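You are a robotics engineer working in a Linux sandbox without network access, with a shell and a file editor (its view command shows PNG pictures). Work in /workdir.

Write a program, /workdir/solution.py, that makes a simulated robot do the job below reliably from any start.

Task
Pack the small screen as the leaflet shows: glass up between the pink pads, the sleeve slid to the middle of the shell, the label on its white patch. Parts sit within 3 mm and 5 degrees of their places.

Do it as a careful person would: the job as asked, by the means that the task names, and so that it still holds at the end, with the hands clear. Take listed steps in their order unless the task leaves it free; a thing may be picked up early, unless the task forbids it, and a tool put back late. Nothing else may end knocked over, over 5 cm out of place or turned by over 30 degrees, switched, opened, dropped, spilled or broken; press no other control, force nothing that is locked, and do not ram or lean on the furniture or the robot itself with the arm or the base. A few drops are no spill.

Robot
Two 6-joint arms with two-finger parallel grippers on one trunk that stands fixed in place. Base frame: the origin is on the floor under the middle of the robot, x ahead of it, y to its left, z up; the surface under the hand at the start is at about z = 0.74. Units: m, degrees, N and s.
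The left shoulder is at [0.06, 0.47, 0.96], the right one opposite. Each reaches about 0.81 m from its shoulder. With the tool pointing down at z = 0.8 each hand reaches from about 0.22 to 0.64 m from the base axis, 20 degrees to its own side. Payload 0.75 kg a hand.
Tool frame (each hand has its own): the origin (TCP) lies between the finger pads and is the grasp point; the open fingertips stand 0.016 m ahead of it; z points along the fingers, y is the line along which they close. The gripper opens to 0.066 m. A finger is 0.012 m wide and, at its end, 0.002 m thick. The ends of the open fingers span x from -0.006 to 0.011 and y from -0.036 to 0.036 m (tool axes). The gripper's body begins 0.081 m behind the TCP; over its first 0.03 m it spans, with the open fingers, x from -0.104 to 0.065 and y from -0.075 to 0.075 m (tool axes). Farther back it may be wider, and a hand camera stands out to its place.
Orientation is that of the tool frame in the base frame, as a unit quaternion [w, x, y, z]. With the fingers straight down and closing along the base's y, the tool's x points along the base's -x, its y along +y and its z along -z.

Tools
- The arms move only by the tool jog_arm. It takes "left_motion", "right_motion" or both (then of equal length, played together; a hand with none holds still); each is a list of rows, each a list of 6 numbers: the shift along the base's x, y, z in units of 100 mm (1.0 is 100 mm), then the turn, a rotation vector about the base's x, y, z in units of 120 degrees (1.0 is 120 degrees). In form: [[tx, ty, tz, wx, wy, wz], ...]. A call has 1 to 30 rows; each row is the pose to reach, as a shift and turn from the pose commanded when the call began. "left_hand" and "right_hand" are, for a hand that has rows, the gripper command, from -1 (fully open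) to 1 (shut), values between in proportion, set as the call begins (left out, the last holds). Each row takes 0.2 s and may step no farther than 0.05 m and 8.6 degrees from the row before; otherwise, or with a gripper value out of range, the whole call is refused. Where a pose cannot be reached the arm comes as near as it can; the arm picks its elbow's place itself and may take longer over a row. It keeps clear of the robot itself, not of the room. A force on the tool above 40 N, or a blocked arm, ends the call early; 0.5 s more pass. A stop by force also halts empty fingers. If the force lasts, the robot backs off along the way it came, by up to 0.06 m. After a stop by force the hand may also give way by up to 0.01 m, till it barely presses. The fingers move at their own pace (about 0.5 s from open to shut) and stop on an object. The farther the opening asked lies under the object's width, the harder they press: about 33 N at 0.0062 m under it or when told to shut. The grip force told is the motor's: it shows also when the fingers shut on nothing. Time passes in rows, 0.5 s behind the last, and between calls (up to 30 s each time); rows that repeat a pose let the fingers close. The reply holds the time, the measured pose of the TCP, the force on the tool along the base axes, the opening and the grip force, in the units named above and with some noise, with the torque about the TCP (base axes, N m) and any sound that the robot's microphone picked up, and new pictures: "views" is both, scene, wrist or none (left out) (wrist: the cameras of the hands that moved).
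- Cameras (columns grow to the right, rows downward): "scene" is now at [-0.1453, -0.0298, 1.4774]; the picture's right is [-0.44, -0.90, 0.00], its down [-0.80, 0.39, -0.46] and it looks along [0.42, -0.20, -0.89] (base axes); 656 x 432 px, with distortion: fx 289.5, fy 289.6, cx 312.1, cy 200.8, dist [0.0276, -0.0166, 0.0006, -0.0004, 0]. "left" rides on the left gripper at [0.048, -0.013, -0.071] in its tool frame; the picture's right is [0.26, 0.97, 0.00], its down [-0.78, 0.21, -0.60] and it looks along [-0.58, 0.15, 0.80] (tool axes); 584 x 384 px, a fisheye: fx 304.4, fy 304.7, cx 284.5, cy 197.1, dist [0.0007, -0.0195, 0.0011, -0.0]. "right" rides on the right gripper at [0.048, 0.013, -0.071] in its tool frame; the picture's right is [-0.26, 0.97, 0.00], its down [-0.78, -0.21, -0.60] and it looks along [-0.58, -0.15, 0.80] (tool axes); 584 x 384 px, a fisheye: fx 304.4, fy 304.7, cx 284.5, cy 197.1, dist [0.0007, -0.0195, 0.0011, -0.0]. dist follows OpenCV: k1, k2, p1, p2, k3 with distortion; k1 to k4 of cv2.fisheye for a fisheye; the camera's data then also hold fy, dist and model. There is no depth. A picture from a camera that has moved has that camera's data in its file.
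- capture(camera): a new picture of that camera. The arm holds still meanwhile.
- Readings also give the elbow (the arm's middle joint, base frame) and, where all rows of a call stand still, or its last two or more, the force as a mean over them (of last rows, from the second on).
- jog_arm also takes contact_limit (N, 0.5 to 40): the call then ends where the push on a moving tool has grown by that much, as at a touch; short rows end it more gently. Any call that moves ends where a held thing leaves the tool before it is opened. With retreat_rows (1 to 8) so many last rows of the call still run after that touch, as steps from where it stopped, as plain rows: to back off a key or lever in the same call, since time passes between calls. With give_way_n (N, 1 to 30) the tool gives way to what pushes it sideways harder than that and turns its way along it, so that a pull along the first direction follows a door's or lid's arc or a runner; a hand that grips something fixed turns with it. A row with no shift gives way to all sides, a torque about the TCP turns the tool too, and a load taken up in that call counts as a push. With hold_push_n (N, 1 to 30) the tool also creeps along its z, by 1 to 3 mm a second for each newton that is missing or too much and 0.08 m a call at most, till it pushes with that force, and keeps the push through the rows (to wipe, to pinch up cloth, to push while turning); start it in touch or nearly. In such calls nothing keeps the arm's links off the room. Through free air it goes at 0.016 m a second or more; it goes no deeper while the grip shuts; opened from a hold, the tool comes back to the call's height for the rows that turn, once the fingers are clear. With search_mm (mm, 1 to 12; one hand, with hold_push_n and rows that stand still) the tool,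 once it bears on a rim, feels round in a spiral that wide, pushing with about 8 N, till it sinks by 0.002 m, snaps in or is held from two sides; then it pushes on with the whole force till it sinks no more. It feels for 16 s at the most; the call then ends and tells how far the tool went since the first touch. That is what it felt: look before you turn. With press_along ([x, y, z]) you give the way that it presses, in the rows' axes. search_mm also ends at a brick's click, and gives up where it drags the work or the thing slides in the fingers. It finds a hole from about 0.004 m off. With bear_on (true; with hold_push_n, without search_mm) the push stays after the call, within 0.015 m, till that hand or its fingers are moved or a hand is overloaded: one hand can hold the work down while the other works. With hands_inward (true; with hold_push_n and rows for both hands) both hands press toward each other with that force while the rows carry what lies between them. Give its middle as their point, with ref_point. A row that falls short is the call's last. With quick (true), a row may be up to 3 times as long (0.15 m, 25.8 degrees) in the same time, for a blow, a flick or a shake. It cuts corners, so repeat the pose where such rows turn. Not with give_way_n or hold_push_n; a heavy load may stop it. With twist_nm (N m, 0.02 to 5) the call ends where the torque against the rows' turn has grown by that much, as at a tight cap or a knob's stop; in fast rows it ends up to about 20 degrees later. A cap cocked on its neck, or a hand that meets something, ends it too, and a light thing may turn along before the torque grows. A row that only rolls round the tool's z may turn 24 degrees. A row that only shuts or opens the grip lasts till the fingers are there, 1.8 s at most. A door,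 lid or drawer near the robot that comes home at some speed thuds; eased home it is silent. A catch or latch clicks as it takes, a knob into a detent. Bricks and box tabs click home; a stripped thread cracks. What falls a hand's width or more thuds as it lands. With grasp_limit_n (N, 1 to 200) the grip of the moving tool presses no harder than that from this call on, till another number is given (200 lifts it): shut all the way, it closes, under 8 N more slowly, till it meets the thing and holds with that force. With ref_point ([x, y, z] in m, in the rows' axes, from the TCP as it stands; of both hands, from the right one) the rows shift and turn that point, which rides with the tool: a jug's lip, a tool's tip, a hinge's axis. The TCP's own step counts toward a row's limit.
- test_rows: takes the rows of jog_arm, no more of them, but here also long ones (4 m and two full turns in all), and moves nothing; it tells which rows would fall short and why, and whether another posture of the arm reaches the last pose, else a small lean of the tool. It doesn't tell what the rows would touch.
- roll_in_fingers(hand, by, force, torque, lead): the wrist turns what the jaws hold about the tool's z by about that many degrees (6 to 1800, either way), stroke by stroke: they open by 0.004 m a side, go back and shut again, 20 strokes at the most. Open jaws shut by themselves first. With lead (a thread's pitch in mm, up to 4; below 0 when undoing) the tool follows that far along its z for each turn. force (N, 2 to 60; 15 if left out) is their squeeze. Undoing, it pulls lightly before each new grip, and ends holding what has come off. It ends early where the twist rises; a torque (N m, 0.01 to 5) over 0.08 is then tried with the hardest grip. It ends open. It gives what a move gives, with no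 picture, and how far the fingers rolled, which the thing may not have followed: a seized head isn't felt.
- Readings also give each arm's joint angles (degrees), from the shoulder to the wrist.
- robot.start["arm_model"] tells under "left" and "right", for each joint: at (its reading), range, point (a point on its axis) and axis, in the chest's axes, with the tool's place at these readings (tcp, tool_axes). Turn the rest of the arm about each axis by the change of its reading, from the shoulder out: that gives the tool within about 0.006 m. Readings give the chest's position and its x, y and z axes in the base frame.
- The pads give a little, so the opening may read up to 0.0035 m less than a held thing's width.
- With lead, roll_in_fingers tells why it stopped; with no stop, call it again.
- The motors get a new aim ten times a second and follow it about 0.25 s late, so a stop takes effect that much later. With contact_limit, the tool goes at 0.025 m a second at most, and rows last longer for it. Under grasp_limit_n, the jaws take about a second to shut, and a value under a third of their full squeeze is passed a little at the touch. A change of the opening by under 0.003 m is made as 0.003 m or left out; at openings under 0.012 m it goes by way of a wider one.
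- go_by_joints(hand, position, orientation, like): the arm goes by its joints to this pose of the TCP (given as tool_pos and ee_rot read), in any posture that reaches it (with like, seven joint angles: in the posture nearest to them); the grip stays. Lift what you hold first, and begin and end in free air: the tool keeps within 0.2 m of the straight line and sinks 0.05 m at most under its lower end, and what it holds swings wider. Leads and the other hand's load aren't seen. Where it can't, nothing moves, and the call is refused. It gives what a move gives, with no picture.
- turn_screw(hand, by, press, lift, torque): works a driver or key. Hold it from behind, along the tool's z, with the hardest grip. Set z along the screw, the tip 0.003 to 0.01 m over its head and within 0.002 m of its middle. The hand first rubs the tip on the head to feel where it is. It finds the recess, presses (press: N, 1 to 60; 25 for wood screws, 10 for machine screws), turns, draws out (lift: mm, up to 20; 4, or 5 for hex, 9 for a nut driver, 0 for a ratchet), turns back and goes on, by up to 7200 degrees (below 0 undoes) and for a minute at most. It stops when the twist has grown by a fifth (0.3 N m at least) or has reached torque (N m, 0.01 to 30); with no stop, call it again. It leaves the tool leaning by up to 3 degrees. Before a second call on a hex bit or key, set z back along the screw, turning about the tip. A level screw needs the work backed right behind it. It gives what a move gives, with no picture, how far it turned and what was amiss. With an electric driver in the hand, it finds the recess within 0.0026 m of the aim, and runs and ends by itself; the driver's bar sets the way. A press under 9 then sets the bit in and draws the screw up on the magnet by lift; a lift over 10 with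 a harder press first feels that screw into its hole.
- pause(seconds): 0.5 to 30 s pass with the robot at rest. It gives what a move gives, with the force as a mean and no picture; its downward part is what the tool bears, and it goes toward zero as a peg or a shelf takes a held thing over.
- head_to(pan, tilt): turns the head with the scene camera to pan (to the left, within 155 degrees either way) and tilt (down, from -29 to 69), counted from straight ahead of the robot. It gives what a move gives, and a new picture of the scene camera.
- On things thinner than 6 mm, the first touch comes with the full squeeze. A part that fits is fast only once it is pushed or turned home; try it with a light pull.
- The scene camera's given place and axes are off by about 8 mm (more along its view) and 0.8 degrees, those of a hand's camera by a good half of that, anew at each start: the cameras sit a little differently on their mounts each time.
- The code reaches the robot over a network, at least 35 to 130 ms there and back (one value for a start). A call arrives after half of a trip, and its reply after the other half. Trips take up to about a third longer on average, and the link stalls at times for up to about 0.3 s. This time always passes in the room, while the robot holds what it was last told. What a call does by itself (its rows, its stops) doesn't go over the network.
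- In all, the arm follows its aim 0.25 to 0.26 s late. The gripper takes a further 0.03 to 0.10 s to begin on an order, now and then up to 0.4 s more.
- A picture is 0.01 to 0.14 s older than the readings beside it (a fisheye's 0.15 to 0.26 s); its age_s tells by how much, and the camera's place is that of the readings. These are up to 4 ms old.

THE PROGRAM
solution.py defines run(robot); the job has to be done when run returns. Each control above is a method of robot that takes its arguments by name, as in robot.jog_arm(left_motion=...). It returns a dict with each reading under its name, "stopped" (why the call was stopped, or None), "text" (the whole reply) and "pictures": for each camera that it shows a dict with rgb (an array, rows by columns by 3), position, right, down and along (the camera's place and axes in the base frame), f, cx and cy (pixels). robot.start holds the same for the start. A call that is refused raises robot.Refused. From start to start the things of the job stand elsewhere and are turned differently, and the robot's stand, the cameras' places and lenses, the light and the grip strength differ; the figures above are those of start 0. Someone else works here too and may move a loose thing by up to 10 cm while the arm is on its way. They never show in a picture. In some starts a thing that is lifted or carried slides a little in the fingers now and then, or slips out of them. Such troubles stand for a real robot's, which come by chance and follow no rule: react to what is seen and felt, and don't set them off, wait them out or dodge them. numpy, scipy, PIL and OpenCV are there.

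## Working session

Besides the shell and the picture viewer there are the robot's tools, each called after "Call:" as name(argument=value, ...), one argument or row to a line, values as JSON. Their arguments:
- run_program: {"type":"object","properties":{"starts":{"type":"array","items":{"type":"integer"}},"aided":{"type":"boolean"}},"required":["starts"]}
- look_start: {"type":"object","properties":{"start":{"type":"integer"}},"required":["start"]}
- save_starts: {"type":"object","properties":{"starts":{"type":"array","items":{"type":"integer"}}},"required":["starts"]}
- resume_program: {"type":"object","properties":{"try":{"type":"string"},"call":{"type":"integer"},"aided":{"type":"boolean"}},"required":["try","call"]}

Start 0 reads:
t: 0.0
left_tool_pos: [0.35, 0.042, 0.9775]
left_ee_rot: [-0.007, 0.003, 1.0, 0.01]
left_ft_force: [1.5, -0.2, -0.1]
left_torque: [0.03, -0.01, 0.04]
left_width: 0.0659
left_grip_force: 0.0
left_joint angles: [55.9, 35.3, 0.0, 53.3, 0.0, 92.7, 55.6]
left_elbow: [0.185, 0.286, 1.17]
right_tool_pos: [0.3795, -0.2523, 0.9912]
right_ee_rot: [-0.008, -0.002, 1.0, -0.005]
right_ft_force: [0.1, -0.4, -0.2]
right_torque: [-0.02, 0.02, -0.01]
right_width: 0.0659
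right_grip_force: 0.0
right_joint angles: [34.3, 7.2, 0.0, 94.3, 0.0, 79.7, 34.0]
right_elbow: [0.1399, -0.4161, 1.2499]
chest position: [-0.0, 0.0001, 0.9601]
chest axes: [[1.0, 0.0, 0.0], [0.0, 1.0, 0.0], [0.0, 0.0, 1.0]]
head pan, tilt: [-25.8, 62.5]
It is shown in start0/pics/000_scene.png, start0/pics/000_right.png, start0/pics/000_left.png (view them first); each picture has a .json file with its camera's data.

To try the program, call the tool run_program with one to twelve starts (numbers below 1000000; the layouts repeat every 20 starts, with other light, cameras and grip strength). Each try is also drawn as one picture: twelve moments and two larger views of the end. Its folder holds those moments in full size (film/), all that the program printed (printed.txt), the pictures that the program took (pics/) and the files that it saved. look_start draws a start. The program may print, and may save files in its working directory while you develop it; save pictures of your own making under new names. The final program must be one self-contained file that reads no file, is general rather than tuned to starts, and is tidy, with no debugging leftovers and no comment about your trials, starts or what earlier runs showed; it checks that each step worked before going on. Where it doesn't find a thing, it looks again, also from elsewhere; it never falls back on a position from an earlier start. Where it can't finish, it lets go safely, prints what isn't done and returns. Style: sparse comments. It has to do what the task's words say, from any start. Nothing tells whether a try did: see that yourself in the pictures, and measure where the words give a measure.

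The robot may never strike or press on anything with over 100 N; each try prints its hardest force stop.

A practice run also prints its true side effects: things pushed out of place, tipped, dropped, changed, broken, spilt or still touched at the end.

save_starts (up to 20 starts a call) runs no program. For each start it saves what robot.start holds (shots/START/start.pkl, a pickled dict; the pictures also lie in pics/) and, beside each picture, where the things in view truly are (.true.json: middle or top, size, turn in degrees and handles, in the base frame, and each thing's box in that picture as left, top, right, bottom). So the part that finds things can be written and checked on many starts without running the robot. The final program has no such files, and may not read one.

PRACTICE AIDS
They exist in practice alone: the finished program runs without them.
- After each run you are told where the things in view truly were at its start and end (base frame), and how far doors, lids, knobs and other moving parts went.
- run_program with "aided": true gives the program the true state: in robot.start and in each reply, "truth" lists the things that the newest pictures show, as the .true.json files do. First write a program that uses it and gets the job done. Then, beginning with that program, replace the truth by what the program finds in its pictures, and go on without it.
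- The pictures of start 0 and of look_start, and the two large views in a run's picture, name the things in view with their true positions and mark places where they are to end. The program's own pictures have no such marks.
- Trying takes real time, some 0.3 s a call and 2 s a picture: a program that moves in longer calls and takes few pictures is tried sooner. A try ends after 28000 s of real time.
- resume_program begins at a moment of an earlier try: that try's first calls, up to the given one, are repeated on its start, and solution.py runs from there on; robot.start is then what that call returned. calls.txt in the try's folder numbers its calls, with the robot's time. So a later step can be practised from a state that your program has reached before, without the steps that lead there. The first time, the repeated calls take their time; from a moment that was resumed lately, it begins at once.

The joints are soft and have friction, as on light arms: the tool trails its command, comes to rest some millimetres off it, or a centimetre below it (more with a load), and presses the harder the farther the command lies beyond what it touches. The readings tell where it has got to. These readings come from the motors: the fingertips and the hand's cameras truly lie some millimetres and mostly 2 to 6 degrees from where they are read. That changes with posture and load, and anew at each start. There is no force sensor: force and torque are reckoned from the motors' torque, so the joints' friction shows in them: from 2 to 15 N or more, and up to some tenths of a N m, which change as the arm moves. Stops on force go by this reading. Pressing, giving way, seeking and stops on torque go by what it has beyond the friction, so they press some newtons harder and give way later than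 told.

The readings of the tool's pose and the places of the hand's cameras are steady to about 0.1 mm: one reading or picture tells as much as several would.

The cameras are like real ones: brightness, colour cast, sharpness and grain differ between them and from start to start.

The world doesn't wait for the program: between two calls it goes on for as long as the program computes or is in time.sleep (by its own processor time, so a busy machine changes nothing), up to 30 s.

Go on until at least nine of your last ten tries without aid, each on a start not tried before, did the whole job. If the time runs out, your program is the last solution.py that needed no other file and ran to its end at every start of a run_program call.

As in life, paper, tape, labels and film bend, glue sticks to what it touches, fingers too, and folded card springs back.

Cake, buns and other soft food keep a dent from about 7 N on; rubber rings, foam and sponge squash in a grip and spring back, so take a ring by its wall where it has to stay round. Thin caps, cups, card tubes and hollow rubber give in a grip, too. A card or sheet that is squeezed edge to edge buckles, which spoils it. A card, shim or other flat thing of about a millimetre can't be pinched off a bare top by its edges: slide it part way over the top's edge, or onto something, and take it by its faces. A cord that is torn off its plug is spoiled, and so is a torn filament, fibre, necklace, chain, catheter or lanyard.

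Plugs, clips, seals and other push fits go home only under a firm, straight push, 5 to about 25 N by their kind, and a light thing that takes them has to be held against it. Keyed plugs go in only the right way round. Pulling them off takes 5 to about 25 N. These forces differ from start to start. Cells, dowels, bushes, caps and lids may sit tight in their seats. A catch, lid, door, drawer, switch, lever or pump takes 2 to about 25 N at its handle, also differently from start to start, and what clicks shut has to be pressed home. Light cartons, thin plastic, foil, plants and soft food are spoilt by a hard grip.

```bash
cd /workdir; ls -laR . | head -50; cat start0/pics/*.json; nproc; free -g; python3 -c "import cv2, numpy, scipy; print(cv2.__version__, numpy.__version__, scipy.__version__)"; pip list 2>/dev/null
```

```text
.:
total 16
drwxr-xr-x  4 agent agent 4096 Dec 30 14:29 .
drwxr-xr-x 22 root  root  4096 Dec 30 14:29 ..
drwxr-xr-x  2 agent agent 4096 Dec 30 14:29 pics
drwxr-xr-x  3 agent agent 4096 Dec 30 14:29 start0

./pics:
total 8
drwxr-xr-x 2 agent agent 4096 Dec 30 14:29 .
drwxr-xr-x 4 agent agent 4096 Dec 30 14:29 ..

./start0:
total 12
drwxr-xr-x 3 agent agent 4096 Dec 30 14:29 .
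drwxr-xr-x 4 agent agent 4096 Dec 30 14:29 ..
drwxr-xr-x 2 agent agent 4096 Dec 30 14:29 pics

./start0/pics:
total 1020
drwxr-xr-x 2 agent agent   4096 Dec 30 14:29 .
drwxr-xr-x 3 agent agent   4096 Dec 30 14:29 ..
-rw-r--r-- 1 agent agent    269 Jan  1  1970 000_left.json
-rw-r--r-- 1 agent agent 288793 Jan  1  1970 000_left.png
-rw-r--r-- 1 agent agent    274 Jan  1  1970 000_right.json
-rw-r--r-- 1 agent agent 304109 Jan  1  1970 000_right.png
-rw-r--r-- 1 agent agent    279 Jan  1  1970 000_scene.json
-rw-r--r-- 1 agent agent 425107 Jan  1  1970 000_scene.png
{"position": [0.3029, 0.0282, 1.0489], "right": [-0.2513, 0.9677, 0.0233], "down": [0.7848, 0.1896, 0.59], "along": [0.5666, 0.1665, -0.8071], "f": 304.4, "cx": 284.5, "cy": 197.1, "fy": 304.7, "dist": [0.0007, -0.0195, 0.0011, -0.0], "model": "fisheye", "age_s": 0.21}{"position": [0.3334, -0.2393, 1.0621], "right": [0.2527, 0.9675, -0.0149], "down": [0.7856, -0.1962, 0.5868], "along": [0.5647, -0.1599, -0.8096], "f": 304.4, "cx": 284.5, "cy": 197.1, "fy": 304.7, "dist": [0.0007, -0.0195, 0.0011, -0.0], "model": "fisheye", "age_s": 0.23}{"position": [-0.1453, -0.0298, 1.4774], "right": [-0.4356, -0.9001, 0.0], "down": [-0.7986, 0.3864, -0.4615], "along": [0.4154, -0.201, -0.8871], "f": 289.5, "cx": 312.1, "cy": 200.8, "fy": 289.6, "dist": [0.0276, -0.0166, 0.0006, -0.0004, 0], "model": "radial", "age_s": 0.043}2
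               total        used        free      shared  buff/cache   available
Mem:               3           0           3           0           0           3
Swap:              0           0           0
4.12.0 2.3.5 1.16.1
```

View /workdir/start0/pics/000_scene.png

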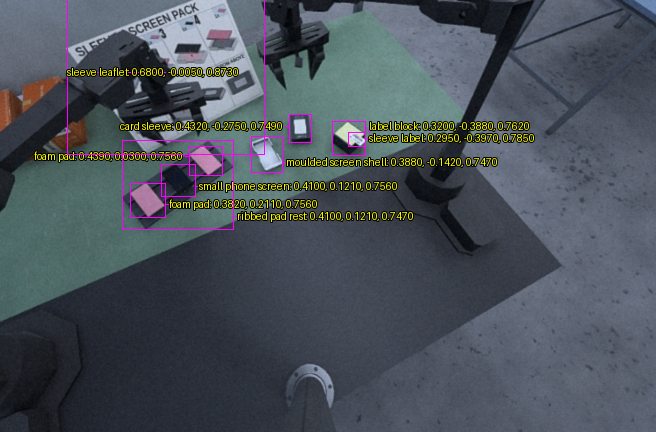

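View /workdir/start0/pics/000_right.png

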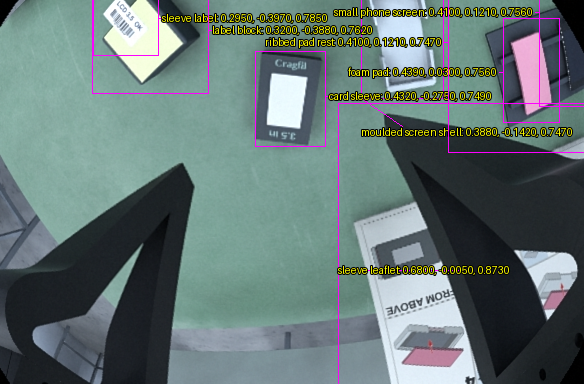

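View /workdir/start0/pics/000_left.png

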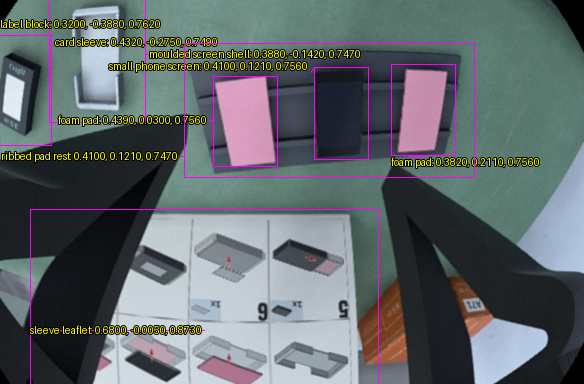

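Call:
save_starts(
  starts=[0,1,2,3,4,5,6,7,8,9,10,11,12,13,14,15,16,17,18,19],
)

```text
shots/0: start.pkl, pics/000_scene.true.json, pics/000_right.true.json, pics/000_left.true.json
shots/1: start.pkl, pics/000_scene.true.json, pics/000_right.true.json, pics/000_left.true.json
shots/2: start.pkl, pics/000_scene.true.json, pics/000_right.true.json, pics/000_left.true.json
shots/3: start.pkl, pics/000_scene.true.json, pics/000_right.true.json, pics/000_left.true.json
shots/4: start.pkl, pics/000_scene.true.json, pics/000_right.true.json, pics/000_left.true.json
shots/5: start.pkl, pics/000_scene.true.json, pics/000_right.true.json, pics/000_left.true.json
shots/6: start.pkl, pics/000_scene.true.json, pics/000_right.true.json, pics/000_left.true.json
shots/7: start.pkl, pics/000_scene.true.json, pics/000_right.true.json, pics/000_left.true.json
shots/8: start.pkl, pics/000_scene.true.json, pics/000_right.true.json, pics/000_left.true.json
shots/9: start.pkl, pics/000_scene.true.json, pics/000_right.true.json, pics/000_left.true.json
shots/10: start.pkl, pics/000_scene.true.json, pics/000_right.true.json, pics/000_left.true.json
shots/11: start.pkl, pics/000_scene.true.json, pics/000_right.true.json, pics/000_left.true.json
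shots/12: start.pkl, pics/000_scene.true.json, pics/000_right.true.json, pics/000_left.true.json
shots/13: start.pkl, pics/000_scene.true.json, pics/000_right.true.json, pics/000_left.true.json
shots/14: start.pkl, pics/000_scene.true.json, pics/000_right.true.json, pics/000_left.true.json
shots/15: start.pkl, pics/000_scene.true.json, pics/000_right.true.json, pics/000_left.true.json
shots/16: start.pkl, pics/000_scene.true.json, pics/000_right.true.json, pics/000_left.true.json
shots/17: start.pkl, pics/000_scene.true.json, pics/000_right.true.json, pics/000_left.true.json
shots/18: start.pkl, pics/000_scene.true.json, pics/000_right.true.json, pics/000_left.true.json
shots/19: start.pkl, pics/000_scene.true.json, pics/000_right.true.json, pics/000_left.true.json
```

Call:
look_start(
  start=1,
)

```text
t: 0.0
left_tool_pos: [0.3405, 0.0942, 1.0197]
left_ee_rot: [-0.007, 0.003, 1.0, 0.009]
left_ft_force: [-0.7, 0.7, -0.4]
left_torque: [-0.03, 0.06, 0.01]
left_width: 0.0659
left_grip_force: 0.0
left_joint angles: [53.3, 23.4, 0.0, 65.2, 0.0, 92.8, 53.0]
left_elbow: [0.1641, 0.3311, 1.2118]
right_tool_pos: [0.3845, -0.3173, 1.0252]
right_ee_rot: [-0.009, -0.001, 1.0, -0.004]
right_ft_force: [0.3, -0.3, -0.5]
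right_torque: [0.0, 0.01, -0.02]
right_width: 0.0659
right_grip_force: 0.1
right_joint angles: [25.2, 0.9, 0.0, 95.6, 0.0, 84.6, 25.0]
right_elbow: [0.1179, -0.4429, 1.259]
chest position: [0.0, 0.0001, 0.9599]
chest axes: [[1.0, 0.0, 0.0], [0.0, 1.0, 0.0], [0.0, 0.0, 1.0]]
head pan, tilt: [-8.8, 64.5]
pictures: runs/002_start1/pics/000_scene.png, runs/002_start1/pics/000_right.png, runs/002_start1/pics/000_left.png
```

```bash
cd /workdir; ls -R shots/0 runs; cat shots/0/pics/000_scene.true.json; echo; python3 -c "
import pickle
s=pickle.load(open('shots/0/start.pkl','rb'))
for k,v in s.items():
    if k=='pictures':
        for c,p in v.items(): print(c,{a:(b if a!='rgb' else b.shape) for a,b in p.items()})
    else: print(k,':',v)
"
```

```text
runs:
002_start1

runs/002_start1:
pics

runs/002_start1/pics:
000_left.json
000_left.png
000_right.json
000_right.png
000_scene.json
000_scene.png

shots/0:
pics
start.pkl

shots/0/pics:
000_left.json
000_left.png
000_left.true.json
000_right.json
000_right.png
000_right.true.json
000_scene.json
000_scene.png
000_scene.true.json
{"time_s": 0.0, "things": [{"name": "moulded screen shell", "centre": [0.388, -0.142, 0.747], "size": [0.114, 0.056, 0.014], "yaw": -178.0, "tilt": 0, "foot_top_z": [0.74, 0.754], "box": [251, 136, 282, 172]}, {"name": "foam pad", "centre": [0.439, 0.03, 0.756], "size": [0.098, 0.049, 0.004], "yaw": 17.0, "tilt": 0, "foot_top_z": [0.754, 0.758], "box": [189, 146, 222, 175]}, {"name": "small phone screen", "centre": [0.41, 0.121, 0.756], "size": [0.098, 0.049, 0.004], "yaw": 17.0, "tilt": 0, "foot_top_z": [0.754, 0.757], "box": [161, 164, 195, 196]}, {"name": "foam pad", "centre": [0.382, 0.211, 0.756], "size": [0.098, 0.049, 0.004], "yaw": 17.0, "tilt": 0, "foot_top_z": [0.754, 0.758], "box": [130, 183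, 165, 217]}, {"name": "card sleeve", "centre": [0.432, -0.275, 0.749], "size": [0.096, 0.06, 0.017], "yaw": -21.0, "tilt": 0, "foot_top_z": [0.74, 0.757], "box": [289, 114, 311, 142]}, {"name": "sleeve label", "centre": [0.295, -0.397, 0.785], "size": [0.05, 0.026, 0.0], "yaw": 20.0, "tilt": 0, "foot_top_z": [0.785, 0.786], "box": [348, 132, 365, 146]}, {"name": "ribbed pad rest", "centre": [0.41, 0.121, 0.747], "size": [0.29, 0.13, 0.014], "yaw": -73.0, "tilt": 0, "foot_top_z": [0.74, 0.754], "box": [122, 140, 233, 229]}, {"name": "label block", "centre": [0.32, -0.388, 0.762], "size": [0.07, 0.07, 0.045], "yaw": -70.0, "tilt": 0, "foot_top_z": [0.74, 0.785], "box": [332, 121, 365, 155]}, {"name": "sleeve leaflet", "centre": [0.68, -0.005, 0.873], "size": [0.42, 0.193, 0.265], "yaw": -80.0, "tilt": 0, "foot_top_z": [0.74, 1.005], "box": [67, -10, 264, 154]}]}
stopped : None
text : t: 0.0
left_tool_pos: [0.35, 0.042, 0.9775]
left_ee_rot: [-0.007, 0.003, 1.0, 0.01]
left_ft_force: [1.5, -0.2, -0.1]
left_torque: [0.03, -0.01, 0.04]
left_width: 0.0659
left_grip_force: 0.0
left_joint angles: [55.9, 35.3, 0.0, 53.3, 0.0, 92.7, 55.6]
left_elbow: [0.185, 0.286, 1.17]
right_tool_pos: [0.3795, -0.2523, 0.9912]
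right_ee_rot: [-0.008, -0.002, 1.0, -0.005]
right_ft_force: [0.1, -0.4, -0.2]
right_torque: [-0.02, 0.02, -0.01]
right_width: 0.0659
right_grip_force: 0.0
right_joint angles: [34.3, 7.2, 0.0, 94.3, 0.0, 79.7, 34.0]
right_elbow: [0.1399, -0.4161, 1.2499]
chest position: [-0.0, 0.0001, 0.9601]
chest axes: [[1.0, 0.0, 0.0], [0.0, 1.0, 0.0], [0.0, 0.0, 1.0]]
head pan, tilt: [-25.8, 62.5]
t : 0.0
left_tool_pos : [0.35, 0.042, 0.9775]
left_ee_rot : [-0.007, 0.003, 1.0, 0.01]
left_ft_force : [1.5, -0.2, -0.1]
left_torque : [0.03, -0.01, 0.04]
left_width : 0.0659
left_grip_force : 0.0
left_joint angles : [55.9, 35.3, 0.0, 53.3, 0.0, 92.7, 55.6]
left_elbow : [0.185, 0.286, 1.17]
right_tool_pos : [0.3795, -0.2523, 0.9912]
right_ee_rot : [-0.008, -0.002, 1.0, -0.005]
right_ft_force : [0.1, -0.4, -0.2]
right_torque : [-0.02, 0.02, -0.01]
right_width : 0.0659
right_grip_force : 0.0
right_joint angles : [34.3, 7.2, 0.0, 94.3, 0.0, 79.7, 34.0]
right_elbow : [0.1399, -0.4161, 1.2499]
chest position : [-0.0, 0.0001, 0.9601]
chest axes : [[1.0, 0.0, 0.0], [0.0, 1.0, 0.0], [0.0, 0.0, 1.0]]
head pan, tilt : [-25.8, 62.5]
scene {'position': array([-0.1453, -0.0298,  1.4774]), 'right': array([-0.4356, -0.9001,  0.    ]), 'down': array([-0.7986,  0.3864, -0.4615]), 'along': array([ 0.4154, -0.201 , -0.8871]), 'f': 289.5, 'cx': 312.1, 'cy': 200.8, 'fy': 289.6, 'dist': array([ 0.0276, -0.0166,  0.0006, -0.0004,  0.    ]), 'model': 'radial', 'age_s': 0.043, 'rgb': (432, 656, 3)}
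right {'position': array([ 0.3334, -0.2393,  1.0621]), 'right': array([ 0.2527,  0.9675, -0.0149]), 'down': array([ 0.7856, -0.1962,  0.5868]), 'along': array([ 0.5647, -0.1599, -0.8096]), 'f': 304.4, 'cx': 284.5, 'cy': 197.1, 'fy': 304.7, 'dist': array([ 0.0007, -0.0195,  0.0011, -0.    ]), 'model': 'fisheye', 'age_s': 0.23, 'rgb': (384, 584, 3)}
left {'position': array([0.3029, 0.0282, 1.0489]), 'right': array([-0.2513,  0.9677,  0.0233]), 'down': array([0.7848, 0.1896, 0.59  ]), 'along': array([ 0.5666,  0.1665, -0.8071]), 'f': 304.4, 'cx': 284.5, 'cy': 197.1, 'fy': 304.7, 'dist': array([ 0.0007, -0.0195,  0.0011, -0.    ]), 'model': 'fisheye', 'age_s': 0.21, 'rgb': (384, 584, 3)}
arm_model : {'left': {'at': [55.86, 35.33, 0.0, 53.35, 0.04, 92.74, 55.56], 'range': [[-175.0, 175.0], [-104.0, 70.0], [0.0, 0.0], [2.0, 178.0], [-175.0, 175.0], [-105.0, 126.0], [-175.0, 175.0]], 'point': [[0.06, 0.47, -0.0481], [0.06, 0.47, 0.0], [0.06, 0.47, 0.0], [0.1846, 0.2862, 0.2103], [0.2968, 0.1207, 0.2149], [0.3529, 0.038, 0.2172], [0.3514, 0.0401, 0.1125]], 'axis': [[0.0, 0.0, -1.0], [0.8277, 0.5612, 0.0], [0.0, 0.0, 0.0], [0.8277, 0.5612, 0.0], [-0.561, 0.8275, -0.0231], [0.8277, 0.5612, -0.0006], [0.0144, -0.0201, 0.9997]], 'slides': [False, False, False, False, False, False, False], 'tcp': [0.3501, 0.042, 0.0176], 'tool_axes': [[-0.9999, 0.0044, 0.0137], [0.0047, 0.9998, 0.02], [-0.0136, 0.0201, -0.9997]]}, 'right': {'at': [34.26, 7.19, 0.0, 94.26, -0.02, 79.68, 34.02], 'range': [[-175.0, 175.0], [-104.0, 70.0], [0.0, 0.0], [2.0, 178.0], [-175.0, 175.0], [-105.0, 126.0], [-175.0, 175.0]], 'point': [[0.06, -0.47, -0.048], [0.06, -0.47, 0.0], [0.06, -0.47, 0.0], [0.1399, -0.4156, 0.2902], [0.3019, -0.3053, 0.2505], [0.3829, -0.2501, 0.2306], [0.3812, -0.2513, 0.1259]], 'axis': [[0.0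, 0.0, 1.0], [-0.5629, 0.8265, 0.0], [0.0, 0.0, 0.0], [-0.5629, 0.8265, 0.0], [0.8101, 0.5517, -0.1985], [-0.563, 0.8265, -0.0003], [-0.0161, -0.0114, -0.9998]], 'slides': [False, False, False, False, False, False, False], 'tcp': [0.3797, -0.2524, 0.0309], 'tool_axes': [[-0.9999, -0.0033, 0.0153], [-0.0035, 0.9999, -0.0113], [-0.0153, -0.0114, -0.9998]]}}
```

View /workdir/runs/002_start1/pics/000_scene.png

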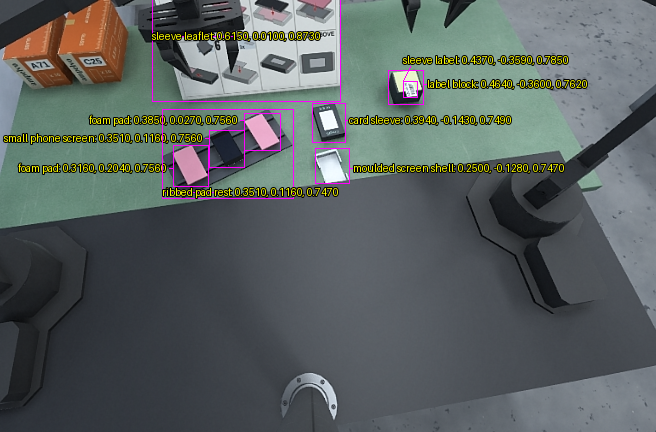

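```bash
cd /workdir; cat > tab.py <<'E'
import json,pickle
for i in range(20):
    s=pickle.load(open(f'shots/{i}/start.pkl','rb'))
    print('--',i,s['left_tool_pos'],s['right_tool_pos'],s['head pan, tilt'], s['pictures']['scene']['position'], s['pictures']['scene']['f'],s['pictures']['left']['f'])
    seen={}
    for c in ['scene','left','right']:
        for t in json.load(open(f'shots/{i}/pics/000_{c}.true.json'))['things']:
            seen[(t['name'],tuple(t['centre']))]=t
    for k,t in sorted(seen.items()): print('   %-22s'%t['name'],t['centre'],t['size'],t['yaw'],t['tilt'],t['foot_top_z'], {a:b for a,b in t.items() if a not in('name','centre','size','yaw','tilt','foot_top_z','box')} or '')
E
python3 tab.py
```

```text
-- 0 [0.35, 0.042, 0.9775] [0.3795, -0.2523, 0.9912] [-25.8, 62.5] [-0.1453 -0.0298  1.4774] 289.5 304.4
   card sleeve            [0.432, -0.275, 0.749] [0.096, 0.06, 0.017] -21.0 0 [0.74, 0.757] 
   foam pad               [0.382, 0.211, 0.756] [0.098, 0.049, 0.004] 17.0 0 [0.754, 0.758] 
   foam pad               [0.439, 0.03, 0.756] [0.098, 0.049, 0.004] 17.0 0 [0.754, 0.758] 
   label block            [0.32, -0.388, 0.762] [0.07, 0.07, 0.045] -70.0 0 [0.74, 0.785] 
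   moulded screen shell   [0.388, -0.142, 0.747] [0.114, 0.056, 0.014] -178.0 0 [0.74, 0.754] 
   ribbed pad rest        [0.41, 0.121, 0.747] [0.29, 0.13, 0.014] -73.0 0 [0.74, 0.754] 
   sleeve label           [0.295, -0.397, 0.785] [0.05, 0.026, 0.0] 20.0 0 [0.785, 0.786] 
   sleeve leaflet         [0.68, -0.005, 0.873] [0.42, 0.193, 0.265] -80.0 0 [0.74, 1.005] 
   small phone screen     [0.41, 0.121, 0.756] [0.098, 0.049, 0.004] 17.0 0 [0.754, 0.757] 
-- 1 [0.3405, 0.0942, 1.0197] [0.3845, -0.3173, 1.0252] [-8.8, 64.5] [-0.142  -0.01    1.4751] 349.4 304.4
   card sleeve            [0.394, -0.143, 0.749] [0.096, 0.06, 0.017] 5.0 0 [0.74, 0.757] 
   foam pad               [0.316, 0.204, 0.756] [0.098, 0.049, 0.004] 21.0 0 [0.754, 0.758] 
   foam pad               [0.385, 0.027, 0.756] [0.098, 0.049, 0.004] 21.0 0 [0.754, 0.758] 
   label block            [0.464, -0.36, 0.762] [0.07, 0.07, 0.045] -92.0 0 [0.74, 0.785] 
   moulded screen shell   [0.25, -0.128, 0.747] [0.114, 0.056, 0.014] 9.0 0 [0.74, 0.754] 
   ribbed pad rest        [0.351, 0.116, 0.747] [0.29, 0.13, 0.014] -69.0 0 [0.74, 0.754] 
   sleeve label           [0.437, -0.359, 0.785] [0.05, 0.026, 0.0] -2.0 0 [0.785, 0.786] 
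   sleeve leaflet         [0.615, 0.01, 0.873] [0.42, 0.193, 0.265] -92.0 0 [0.74, 1.005] 
   small phone screen     [0.351, 0.116, 0.756] [0.098, 0.049, 0.004] 21.0 0 [0.754, 0.757] 
-- 2 [0.276, 0.0871, 1.0617] [0.3625, -0.2069, 1.0174] [5.1, 51.5] [-0.1252  0.0073  1.492 ] 279.3 304.4
   card sleeve            [0.43, -0.239, 0.749] [0.096, 0.06, 0.017] -26.0 0 [0.74, 0.757] 
   foam pad               [0.393, 0.128, 0.756] [0.098, 0.049, 0.004] -22.0 0 [0.754, 0.758] 
   foam pad               [0.462, 0.305, 0.756] [0.098, 0.049, 0.004] -22.0 0 [0.754, 0.758] 
   label block            [0.442, -0.423, 0.762] [0.07, 0.07, 0.045] -79.0 0 [0.74, 0.785] 
   moulded screen shell   [0.364, -0.063, 0.747] [0.114, 0.056, 0.014] -175.0 0 [0.74, 0.754] 
   ribbed pad rest        [0.427, 0.216, 0.747] [0.29, 0.13, 0.014] -112.0 0 [0.74, 0.754] 
   sleeve label           [0.416, -0.428, 0.785] [0.05, 0.026, 0.0] 11.0 0 [0.785, 0.786] 
   sleeve leaflet         [0.689, -0.028, 0.873] [0.42, 0.193, 0.265] -86.0 0 [0.74, 1.005] 
   small phone screen     [0.427, 0.216, 0.756] [0.098, 0.049, 0.004] -22.0 0 [0.754, 0.757] 
-- 3 [0.2638, 0.1215, 1.0722] [0.3355, -0.1075, 1.0026] [-5.0, 63.5] [-0.14   -0.0059  1.4763] 281.8 304.4
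   card sleeve            [0.377, -0.137, 0.749] [0.096, 0.06, 0.017] 142.0 0 [0.74, 0.757] 
   foam pad               [0.376, 0.192, 0.756] [0.098, 0.049, 0.004] -3.0 0 [0.754, 0.758] 
   foam pad               [0.385, 0.382, 0.756] [0.098, 0.049, 0.004] -3.0 0 [0.754, 0.758] 
   label block            [0.594, -0.326, 0.762] [0.07, 0.07, 0.045] -82.0 0 [0.74, 0.785] 
   moulded screen shell   [0.489, 0.019, 0.747] [0.114, 0.056, 0.014] -139.0 0 [0.74, 0.754] 
   ribbed pad rest        [0.38, 0.287, 0.747] [0.29, 0.13, 0.014] -93.0 0 [0.74, 0.754] 
   sleeve label           [0.567, -0.33, 0.785] [0.05, 0.026, 0.0] 8.0 0 [0.785, 0.786] 
   small phone screen     [0.38, 0.287, 0.756] [0.098, 0.049, 0.004] -3.0 0 [0.754, 0.757] 
-- 4 [0.2797, 0.0752, 1.0732] [0.3248, -0.1374, 1.0297] [3.6, 59.7] [-0.1349  0.0044  1.4809] 291.3 304.4
   card sleeve            [0.284, -0.12, 0.749] [0.096, 0.06, 0.017] -118.0 0 [0.74, 0.757] 
   foam pad               [0.395, 0.255, 0.756] [0.098, 0.049, 0.004] 12.0 0 [0.754, 0.758] 
   foam pad               [0.436, 0.07, 0.756] [0.098, 0.049, 0.004] 12.0 0 [0.754, 0.758] 
   label block            [0.337, -0.378, 0.762] [0.07, 0.07, 0.045] -100.0 0 [0.74, 0.785] 
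   moulded screen shell   [0.437, -0.071, 0.747] [0.114, 0.056, 0.014] -48.0 0 [0.74, 0.754] 
   ribbed pad rest        [0.416, 0.162, 0.747] [0.29, 0.13, 0.014] -78.0 0 [0.74, 0.754] 
   sleeve label           [0.31, -0.373, 0.785] [0.05, 0.026, 0.0] -10.0 0 [0.785, 0.786] 
   sleeve leaflet         [0.672, -0.158, 0.873] [0.42, 0.193, 0.265] -77.0 0 [0.74, 1.005] 
   small phone screen     [0.416, 0.162, 0.756] [0.098, 0.049, 0.004] 12.0 0 [0.754, 0.757] 
-- 5 [0.3092, 0.1721, 1.0514] [0.3326, -0.1153, 0.9744] [-14.7, 63.2] [-0.1416 -0.0172  1.4766] 298.1 304.4
   card sleeve            [0.353, -0.157, 0.749] [0.096, 0.06, 0.017] -28.0 0 [0.74, 0.757] 
   foam pad               [0.417, 0.123, 0.756] [0.098, 0.049, 0.004] -1.0 0 [0.754, 0.758] 
   foam pad               [0.421, 0.313, 0.756] [0.098, 0.049, 0.004] -1.0 0 [0.754, 0.758] 
   label block            [0.423, -0.408, 0.762] [0.07, 0.07, 0.045] -83.0 0 [0.74, 0.785] 
   moulded screen shell   [0.44, -0.028, 0.747] [0.114, 0.056, 0.014] 22.0 0 [0.74, 0.754] 
   ribbed pad rest        [0.419, 0.218, 0.747] [0.29, 0.13, 0.014] -91.0 0 [0.74, 0.754] 
   sleeve label           [0.397, -0.411, 0.785] [0.05, 0.026, 0.0] 7.0 0 [0.785, 0.786] 
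   sleeve leaflet         [0.666, 0.079, 0.873] [0.42, 0.193, 0.265] -81.0 0 [0.74, 1.005] 
   small phone screen     [0.419, 0.218, 0.756] [0.098, 0.049, 0.004] -1.0 0 [0.754, 0.757] 
-- 6 [0.3429, 0.0852, 1.01] [0.4152, -0.3437, 0.9775] [-4.3, 62.1] [-0.1381 -0.0051  1.4778] 278.8 304.4
   card sleeve            [0.454, -0.276, 0.749] [0.096, 0.06, 0.017] -82.0 0 [0.74, 0.757] 
   foam pad               [0.326, 0.077, 0.756] [0.098, 0.049, 0.004] -14.0 0 [0.754, 0.758] 
   foam pad               [0.372, 0.262, 0.756] [0.098, 0.049, 0.004] -14.0 0 [0.754, 0.758] 
   label block            [0.334, -0.393, 0.762] [0.07, 0.07, 0.045] -89.0 0 [0.74, 0.785] 
   moulded screen shell   [0.348, -0.098, 0.747] [0.114, 0.056, 0.014] 144.0 0 [0.74, 0.754] 
   ribbed pad rest        [0.349, 0.17, 0.747] [0.29, 0.13, 0.014] -104.0 0 [0.74, 0.754] 
   sleeve label           [0.307, -0.394, 0.785] [0.05, 0.026, 0.0] 1.0 0 [0.785, 0.786] 
   sleeve leaflet         [0.614, -0.058, 0.873] [0.42, 0.193, 0.265] -92.0 0 [0.74, 1.005] 
   small phone screen     [0.349, 0.17, 0.756] [0.098, 0.049, 0.004] -14.0 0 [0.754, 0.757] 
-- 7 [0.3843, 0.3024, 1.009] [0.2792, -0.0739, 1.0764] [14.0, 62.9] [-0.141   0.0164  1.477 ] 345.8 304.4
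   card sleeve            [0.335, -0.092, 0.749] [0.096, 0.06, 0.017] 146.0 0 [0.74, 0.757] 
   foam pad               [0.374, 0.223, 0.756] [0.098, 0.049, 0.004] -4.0 0 [0.754, 0.758] 
   foam pad               [0.388, 0.412, 0.756] [0.098, 0.049, 0.004] -4.0 0 [0.754, 0.758] 
   label block            [0.484, -0.216, 0.762] [0.07, 0.07, 0.045] -52.0 0 [0.74, 0.785] 
   moulded screen shell   [0.358, 0.054, 0.747] [0.114, 0.056, 0.014] 158.0 0 [0.74, 0.754] 
   ribbed pad rest        [0.381, 0.318, 0.747] [0.29, 0.13, 0.014] -94.0 0 [0.74, 0.754] 
   sleeve label           [0.463, -0.233, 0.785] [0.05, 0.026, 0.0] 38.0 0 [0.785, 0.786] 
   sleeve leaflet         [0.593, 0.11, 0.873] [0.42, 0.193, 0.265] -95.0 0 [0.74, 1.005] 
   small phone screen     [0.381, 0.318, 0.756] [0.098, 0.049, 0.004] -4.0 0 [0.754, 0.757] 
-- 8 [0.3536, 0.3009, 0.9914] [0.2873, -0.0256, 1.0545] [11.3, 68.8] [-0.1484  0.0118  1.4705] 285.3 304.4
   card sleeve            [0.352, -0.092, 0.749] [0.096, 0.06, 0.017] 32.0 0 [0.74, 0.757] 
   foam pad               [0.234, 0.434, 0.756] [0.098, 0.049, 0.004] 27.0 0 [0.754, 0.758] 
   foam pad               [0.32, 0.265, 0.756] [0.098, 0.049, 0.004] 27.0 0 [0.754, 0.758] 
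   label block            [0.473, -0.283, 0.762] [0.07, 0.07, 0.045] -85.0 0 [0.74, 0.785] 
   moulded screen shell   [0.25, 0.096, 0.747] [0.114, 0.056, 0.014] -78.0 0 [0.74, 0.754] 
   ribbed pad rest        [0.277, 0.35, 0.747] [0.29, 0.13, 0.014] -63.0 0 [0.74, 0.754] 
   sleeve label           [0.446, -0.285, 0.785] [0.05, 0.026, 0.0] 5.0 0 [0.785, 0.786] 
   sleeve leaflet         [0.596, 0.151, 0.873] [0.42, 0.193, 0.265] -89.0 0 [0.74, 1.005] 
   small phone screen     [0.277, 0.35, 0.756] [0.098, 0.049, 0.004] 27.0 0 [0.754, 0.757] 
-- 9 [0.3265, 0.7129, 0.9378] [0.3244, -0.1393, 1.0296] [-15.9, 56.9] [-0.1341 -0.0208  1.4845] 293.5 304.4
   card sleeve            [0.325, -0.16, 0.749] [0.096, 0.06, 0.017] -142.0 0 [0.74, 0.757] 
   foam pad               [0.508, 0.13, 0.756] [0.098, 0.049, 0.004] -50.0 0 [0.754, 0.758] 
   foam pad               [0.653, 0.253, 0.756] [0.098, 0.049, 0.004] -50.0 0 [0.754, 0.758] 
   label block            [0.365, -0.327, 0.762] [0.07, 0.07, 0.045] -101.0 0 [0.74, 0.785] 
   moulded screen shell   [0.453, -0.025, 0.747] [0.114, 0.056, 0.014] -167.0 0 [0.74, 0.754] 
   sleeve label           [0.339, -0.321, 0.785] [0.05, 0.026, 0.0] -11.0 0 [0.785, 0.786] 
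   sleeve leaflet         [0.64, -0.161, 0.873] [0.42, 0.193, 0.265] -140.0 0 [0.74, 1.005] 
   small phone screen     [0.581, 0.192, 0.756] [0.098, 0.049, 0.004] -50.0 0 [0.754, 0.757] 
-- 10 [0.3388, 0.1005, 1.0258] [0.3602, -0.2117, 1.0355] [6.0, 51.7] [-0.1256  0.0084  1.4917] 288.9 304.4
   card sleeve            [0.346, -0.222, 0.749] [0.096, 0.06, 0.017] 70.0 0 [0.74, 0.757] 
   foam pad               [0.329, 0.304, 0.756] [0.098, 0.049, 0.004] 3.0 0 [0.754, 0.758] 
   foam pad               [0.339, 0.114, 0.756] [0.098, 0.049, 0.004] 3.0 0 [0.754, 0.758] 
   label block            [0.436, -0.375, 0.762] [0.07, 0.07, 0.045] -115.0 0 [0.74, 0.785] 
   moulded screen shell   [0.477, -0.067, 0.747] [0.114, 0.056, 0.014] -166.0 0 [0.74, 0.754] 
   ribbed pad rest        [0.334, 0.209, 0.747] [0.29, 0.13, 0.014] -87.0 0 [0.74, 0.754] 
   sleeve label           [0.412, -0.363, 0.785] [0.05, 0.026, 0.0] -25.0 0 [0.785, 0.786] 
   sleeve leaflet         [0.715, 0.008, 0.873] [0.42, 0.193, 0.265] -77.0 0 [0.74, 1.005] 
   small phone screen     [0.334, 0.209, 0.756] [0.098, 0.049, 0.004] 3.0 0 [0.754, 0.757] 
-- 11 [0.288, -0.0086, 1.0026] [0.3868, -0.3435, 1.0733] [-3.7, 61.9] [-0.1378 -0.0046  1.4781] 296.3 304.4
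   card sleeve            [0.48, -0.356, 0.749] [0.096, 0.06, 0.017] 124.0 0 [0.74, 0.757] 
   foam pad               [0.323, 0.018, 0.756] [0.098, 0.049, 0.004] -14.0 0 [0.754, 0.758] 
   foam pad               [0.37, 0.202, 0.756] [0.098, 0.049, 0.004] -14.0 0 [0.754, 0.758] 
   label block            [0.357, -0.473, 0.762] [0.07, 0.07, 0.045] -101.0 0 [0.74, 0.785] 
   moulded screen shell   [0.34, -0.211, 0.747] [0.114, 0.056, 0.014] -145.0 0 [0.74, 0.754] 
   ribbed pad rest        [0.347, 0.11, 0.747] [0.29, 0.13, 0.014] -104.0 0 [0.74, 0.754] 
   sleeve label           [0.331, -0.468, 0.785] [0.05, 0.026, 0.0] -11.0 0 [0.785, 0.786] 
   sleeve leaflet         [0.586, -0.07, 0.873] [0.42, 0.193, 0.265] -89.0 0 [0.74, 1.005] 
   small phone screen     [0.347, 0.11, 0.756] [0.098, 0.049, 0.004] -14.0 0 [0.754, 0.757] 
-- 12 [0.3174, 0.1579, 1.0571] [0.3863, -0.1566, 0.9756] [-4.3, 53.2] [-0.127  -0.0059  1.4895] 340.9 304.4
   card sleeve            [0.43, -0.217, 0.749] [0.096, 0.06, 0.017] -169.0 0 [0.74, 0.757] 
   foam pad               [0.325, 0.316, 0.756] [0.098, 0.049, 0.004] 3.0 0 [0.754, 0.758] 
   foam pad               [0.336, 0.126, 0.756] [0.098, 0.049, 0.004] 3.0 0 [0.754, 0.758] 
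   label block            [0.552, -0.324, 0.762] [0.07, 0.07, 0.045] -124.0 0 [0.74, 0.785] 
   moulded screen shell   [0.382, -0.034, 0.747] [0.114, 0.056, 0.014] 167.0 0 [0.74, 0.754] 
   ribbed pad rest        [0.33, 0.221, 0.747] [0.29, 0.13, 0.014] -87.0 0 [0.74, 0.754] 
   sleeve label           [0.53, -0.309, 0.785] [0.05, 0.026, 0.0] -34.0 0 [0.785, 0.786] 
   sleeve leaflet         [0.631, 0.078, 0.873] [0.42, 0.193, 0.265] -70.0 0 [0.74, 1.005] 
   small phone screen     [0.33, 0.221, 0.756] [0.098, 0.049, 0.004] 3.0 0 [0.754, 0.757] 
-- 13 [0.3463, 0.0679, 0.9985] [0.3909, -0.2425, 0.9771] [2.5, 65.9] [-0.1432  0.0028  1.4734] 270.6 304.4
   card sleeve            [0.341, -0.24, 0.749] [0.096, 0.06, 0.017] -62.0 0 [0.74, 0.757] 
   foam pad               [0.268, 0.304, 0.756] [0.098, 0.049, 0.004] 14.0 0 [0.754, 0.758] 
   foam pad               [0.314, 0.119, 0.756] [0.098, 0.049, 0.004] 14.0 0 [0.754, 0.758] 
   label block            [0.373, -0.421, 0.762] [0.07, 0.07, 0.045] -108.0 0 [0.74, 0.785] 
   moulded screen shell   [0.377, -0.078, 0.747] [0.114, 0.056, 0.014] 12.0 0 [0.74, 0.754] 
   ribbed pad rest        [0.291, 0.211, 0.747] [0.29, 0.13, 0.014] -76.0 0 [0.74, 0.754] 
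   sleeve label           [0.347, -0.413, 0.785] [0.05, 0.026, 0.0] -18.0 0 [0.785, 0.786] 
   sleeve leaflet         [0.63, -0.057, 0.873] [0.42, 0.193, 0.265] -105.0 0 [0.74, 1.005] 
   small phone screen     [0.291, 0.211, 0.756] [0.098, 0.049, 0.004] 14.0 0 [0.754, 0.757] 
-- 14 [0.3627, 0.2072, 0.9772] [0.3387, -0.0942, 0.9909] [-8.2, 64.0] [-0.1413 -0.0095  1.4756] 293.6 304.4
   card sleeve            [0.315, -0.069, 0.749] [0.096, 0.06, 0.017] 16.0 0 [0.74, 0.757] 
   foam pad               [0.318, 0.35, 0.756] [0.098, 0.049, 0.004] 6.0 0 [0.754, 0.758] 
   foam pad               [0.337, 0.16, 0.756] [0.098, 0.049, 0.004] 6.0 0 [0.754, 0.758] 
   label block            [0.522, -0.251, 0.762] [0.07, 0.07, 0.045] -82.0 0 [0.74, 0.785] 
   moulded screen shell   [0.365, 0.034, 0.747] [0.114, 0.056, 0.014] 177.0 0 [0.74, 0.754] 
   ribbed pad rest        [0.328, 0.255, 0.747] [0.29, 0.13, 0.014] -84.0 0 [0.74, 0.754] 
   sleeve label           [0.495, -0.255, 0.785] [0.05, 0.026, 0.0] 8.0 0 [0.785, 0.786] 
   sleeve leaflet         [0.6, 0.032, 0.873] [0.42, 0.193, 0.265] -79.0 0 [0.74, 1.005] 
   small phone screen     [0.328, 0.255, 0.756] [0.098, 0.049, 0.004] 6.0 0 [0.754, 0.757] 
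-- 15 [0.3314, 0.1222, 1.0107] [0.4102, -0.2817, 0.9759] [-3.3, 52.2] [-0.1258 -0.0047  1.4909] 270.6 304.4
   card sleeve            [0.323, -0.203, 0.749] [0.096, 0.06, 0.017] 16.0 0 [0.74, 0.757] 
   foam pad               [0.298, 0.263, 0.756] [0.098, 0.049, 0.004] 3.0 0 [0.754, 0.758] 
   foam pad               [0.309, 0.073, 0.756] [0.098, 0.049, 0.004] 3.0 0 [0.754, 0.758] 
   label block            [0.485, -0.392, 0.762] [0.07, 0.07, 0.045] -82.0 0 [0.74, 0.785] 
   moulded screen shell   [0.336, -0.073, 0.747] [0.114, 0.056, 0.014] 44.0 0 [0.74, 0.754] 
   ribbed pad rest        [0.304, 0.168, 0.747] [0.29, 0.13, 0.014] -87.0 0 [0.74, 0.754] 
   sleeve label           [0.458, -0.396, 0.785] [0.05, 0.026, 0.0] 8.0 0 [0.785, 0.786] 
   sleeve leaflet         [0.628, -0.097, 0.873] [0.42, 0.193, 0.265] -80.0 0 [0.74, 1.005] 
   small phone screen     [0.304, 0.168, 0.756] [0.098, 0.049, 0.004] 3.0 0 [0.754, 0.757] 
-- 16 [0.3319, 0.122, 1.0401] [0.314, -0.1624, 1.0506] [8.7, 64.7] [-0.1422  0.0098  1.4748] 270.6 304.4
   card sleeve            [0.358, -0.089, 0.749] [0.096, 0.06, 0.017] 97.0 0 [0.74, 0.757] 
   foam pad               [0.382, 0.127, 0.756] [0.098, 0.049, 0.004] -5.0 0 [0.754, 0.758] 
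   foam pad               [0.399, 0.316, 0.756] [0.098, 0.049, 0.004] -5.0 0 [0.754, 0.758] 
   label block            [0.374, -0.4, 0.762] [0.07, 0.07, 0.045] -111.0 0 [0.74, 0.785] 
   moulded screen shell   [0.486, -0.048, 0.747] [0.114, 0.056, 0.014] 8.0 0 [0.74, 0.754] 
   ribbed pad rest        [0.39, 0.221, 0.747] [0.29, 0.13, 0.014] -95.0 0 [0.74, 0.754] 
   sleeve label           [0.349, -0.391, 0.785] [0.05, 0.026, 0.0] -21.0 0 [0.785, 0.786] 
   sleeve leaflet         [0.688, -0.028, 0.873] [0.42, 0.193, 0.265] -82.0 0 [0.74, 1.005] 
   small phone screen     [0.39, 0.221, 0.756] [0.098, 0.049, 0.004] -5.0 0 [0.754, 0.757] 
-- 17 [0.335, 0.1113, 0.9873] [0.3171, -0.1564, 1.064] [2.5, 66.3] [-0.1438  0.0028  1.473 ] 309.6 304.4
   card sleeve            [0.448, -0.25, 0.749] [0.096, 0.06, 0.017] -35.0 0 [0.74, 0.757] 
   foam pad               [0.408, 0.318, 0.756] [0.098, 0.049, 0.004] 10.0 0 [0.754, 0.758] 
   foam pad               [0.44, 0.131, 0.756] [0.098, 0.049, 0.004] 10.0 0 [0.754, 0.758] 
   label block            [0.368, -0.407, 0.762] [0.07, 0.07, 0.045] -95.0 0 [0.74, 0.785] 
   moulded screen shell   [0.413, -0.087, 0.747] [0.114, 0.056, 0.014] 123.0 0 [0.74, 0.754] 
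   ribbed pad rest        [0.424, 0.225, 0.747] [0.29, 0.13, 0.014] -80.0 0 [0.74, 0.754] 
   sleeve label           [0.341, -0.405, 0.785] [0.05, 0.026, 0.0] -5.0 0 [0.785, 0.786] 
   sleeve leaflet         [0.701, -0.045, 0.873] [0.42, 0.193, 0.265] -83.0 0 [0.74, 1.005] 
   small phone screen     [0.424, 0.225, 0.756] [0.098, 0.049, 0.004] 10.0 0 [0.754, 0.757] 
-- 18 [0.3155, 0.16, 1.0503] [0.3276, -0.1308, 0.9918] [0.9, 62.4] [-1.3830e-01  1.2000e-03  1.4776e+00] 284.8 304.4
   card sleeve            [0.42, -0.169, 0.749] [0.096, 0.06, 0.017] -108.0 0 [0.74, 0.757] 
   foam pad               [0.256, 0.349, 0.756] [0.098, 0.049, 0.004] 4.0 0 [0.754, 0.758] 
   foam pad               [0.271, 0.159, 0.756] [0.098, 0.049, 0.004] 4.0 0 [0.754, 0.758] 
   label block            [0.344, -0.315, 0.762] [0.07, 0.07, 0.045] -53.0 0 [0.74, 0.785] 
   moulded screen shell   [0.29, -0.047, 0.747] [0.114, 0.056, 0.014] -152.0 0 [0.74, 0.754] 
   ribbed pad rest        [0.263, 0.254, 0.747] [0.29, 0.13, 0.014] -86.0 0 [0.74, 0.754] 
   sleeve label           [0.322, -0.331, 0.785] [0.05, 0.026, 0.0] 37.0 0 [0.785, 0.786] 
   sleeve leaflet         [0.621, 0.047, 0.873] [0.42, 0.193, 0.265] -92.0 0 [0.74, 1.005] 
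   small phone screen     [0.263, 0.254, 0.756] [0.098, 0.049, 0.004] 4.0 0 [0.754, 0.757] 
-- 19 [0.2883, 0.0142, 1.0317] [0.3052, -0.3472, 1.0387] [4.2, 61.5] [-0.1373  0.0051  1.4786] 277.9 304.4
   card sleeve            [0.352, -0.386, 0.749] [0.096, 0.06, 0.017] 76.0 0 [0.74, 0.757] 
   foam pad               [0.387, 0.203, 0.756] [0.098, 0.049, 0.004] 2.0 0 [0.754, 0.758] 
   foam pad               [0.394, 0.013, 0.756] [0.098, 0.049, 0.004] 2.0 0 [0.754, 0.758] 
   label block            [0.477, -0.478, 0.762] [0.07, 0.07, 0.045] -89.0 0 [0.74, 0.785] 
   moulded screen shell   [0.398, -0.197, 0.747] [0.114, 0.056, 0.014] -68.0 0 [0.74, 0.754] 
   ribbed pad rest        [0.39, 0.108, 0.747] [0.29, 0.13, 0.014] -88.0 0 [0.74, 0.754] 
   sleeve label           [0.45, -0.479, 0.785] [0.05, 0.026, 0.0] 1.0 0 [0.785, 0.786] 
   sleeve leaflet         [0.669, -0.079, 0.873] [0.42, 0.193, 0.265] -80.0 0 [0.74, 1.005] 
   small phone screen     [0.39, 0.108, 0.756] [0.098, 0.049, 0.004] 2.0 0 [0.754, 0.757] 
```

```bash
cd /workdir; mkdir -p v; python3 -c "
import cv2,numpy as np
for k in range(2):
    ims=[cv2.imread(f'shots/{i}/pics/000_scene.png')[:280] for i in range(k*10,k*10+10)]
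    for j,im in enumerate(ims): cv2.putText(im,str(k*10+j),(5,270),0,1,(0,255,255),2)
    cv2.imwrite(f'v/scenes{k}.png',np.vstack([np.hstack(ims[r*2:r*2+2]) for r in range(5)]))
"
```

```text
(no output)
```

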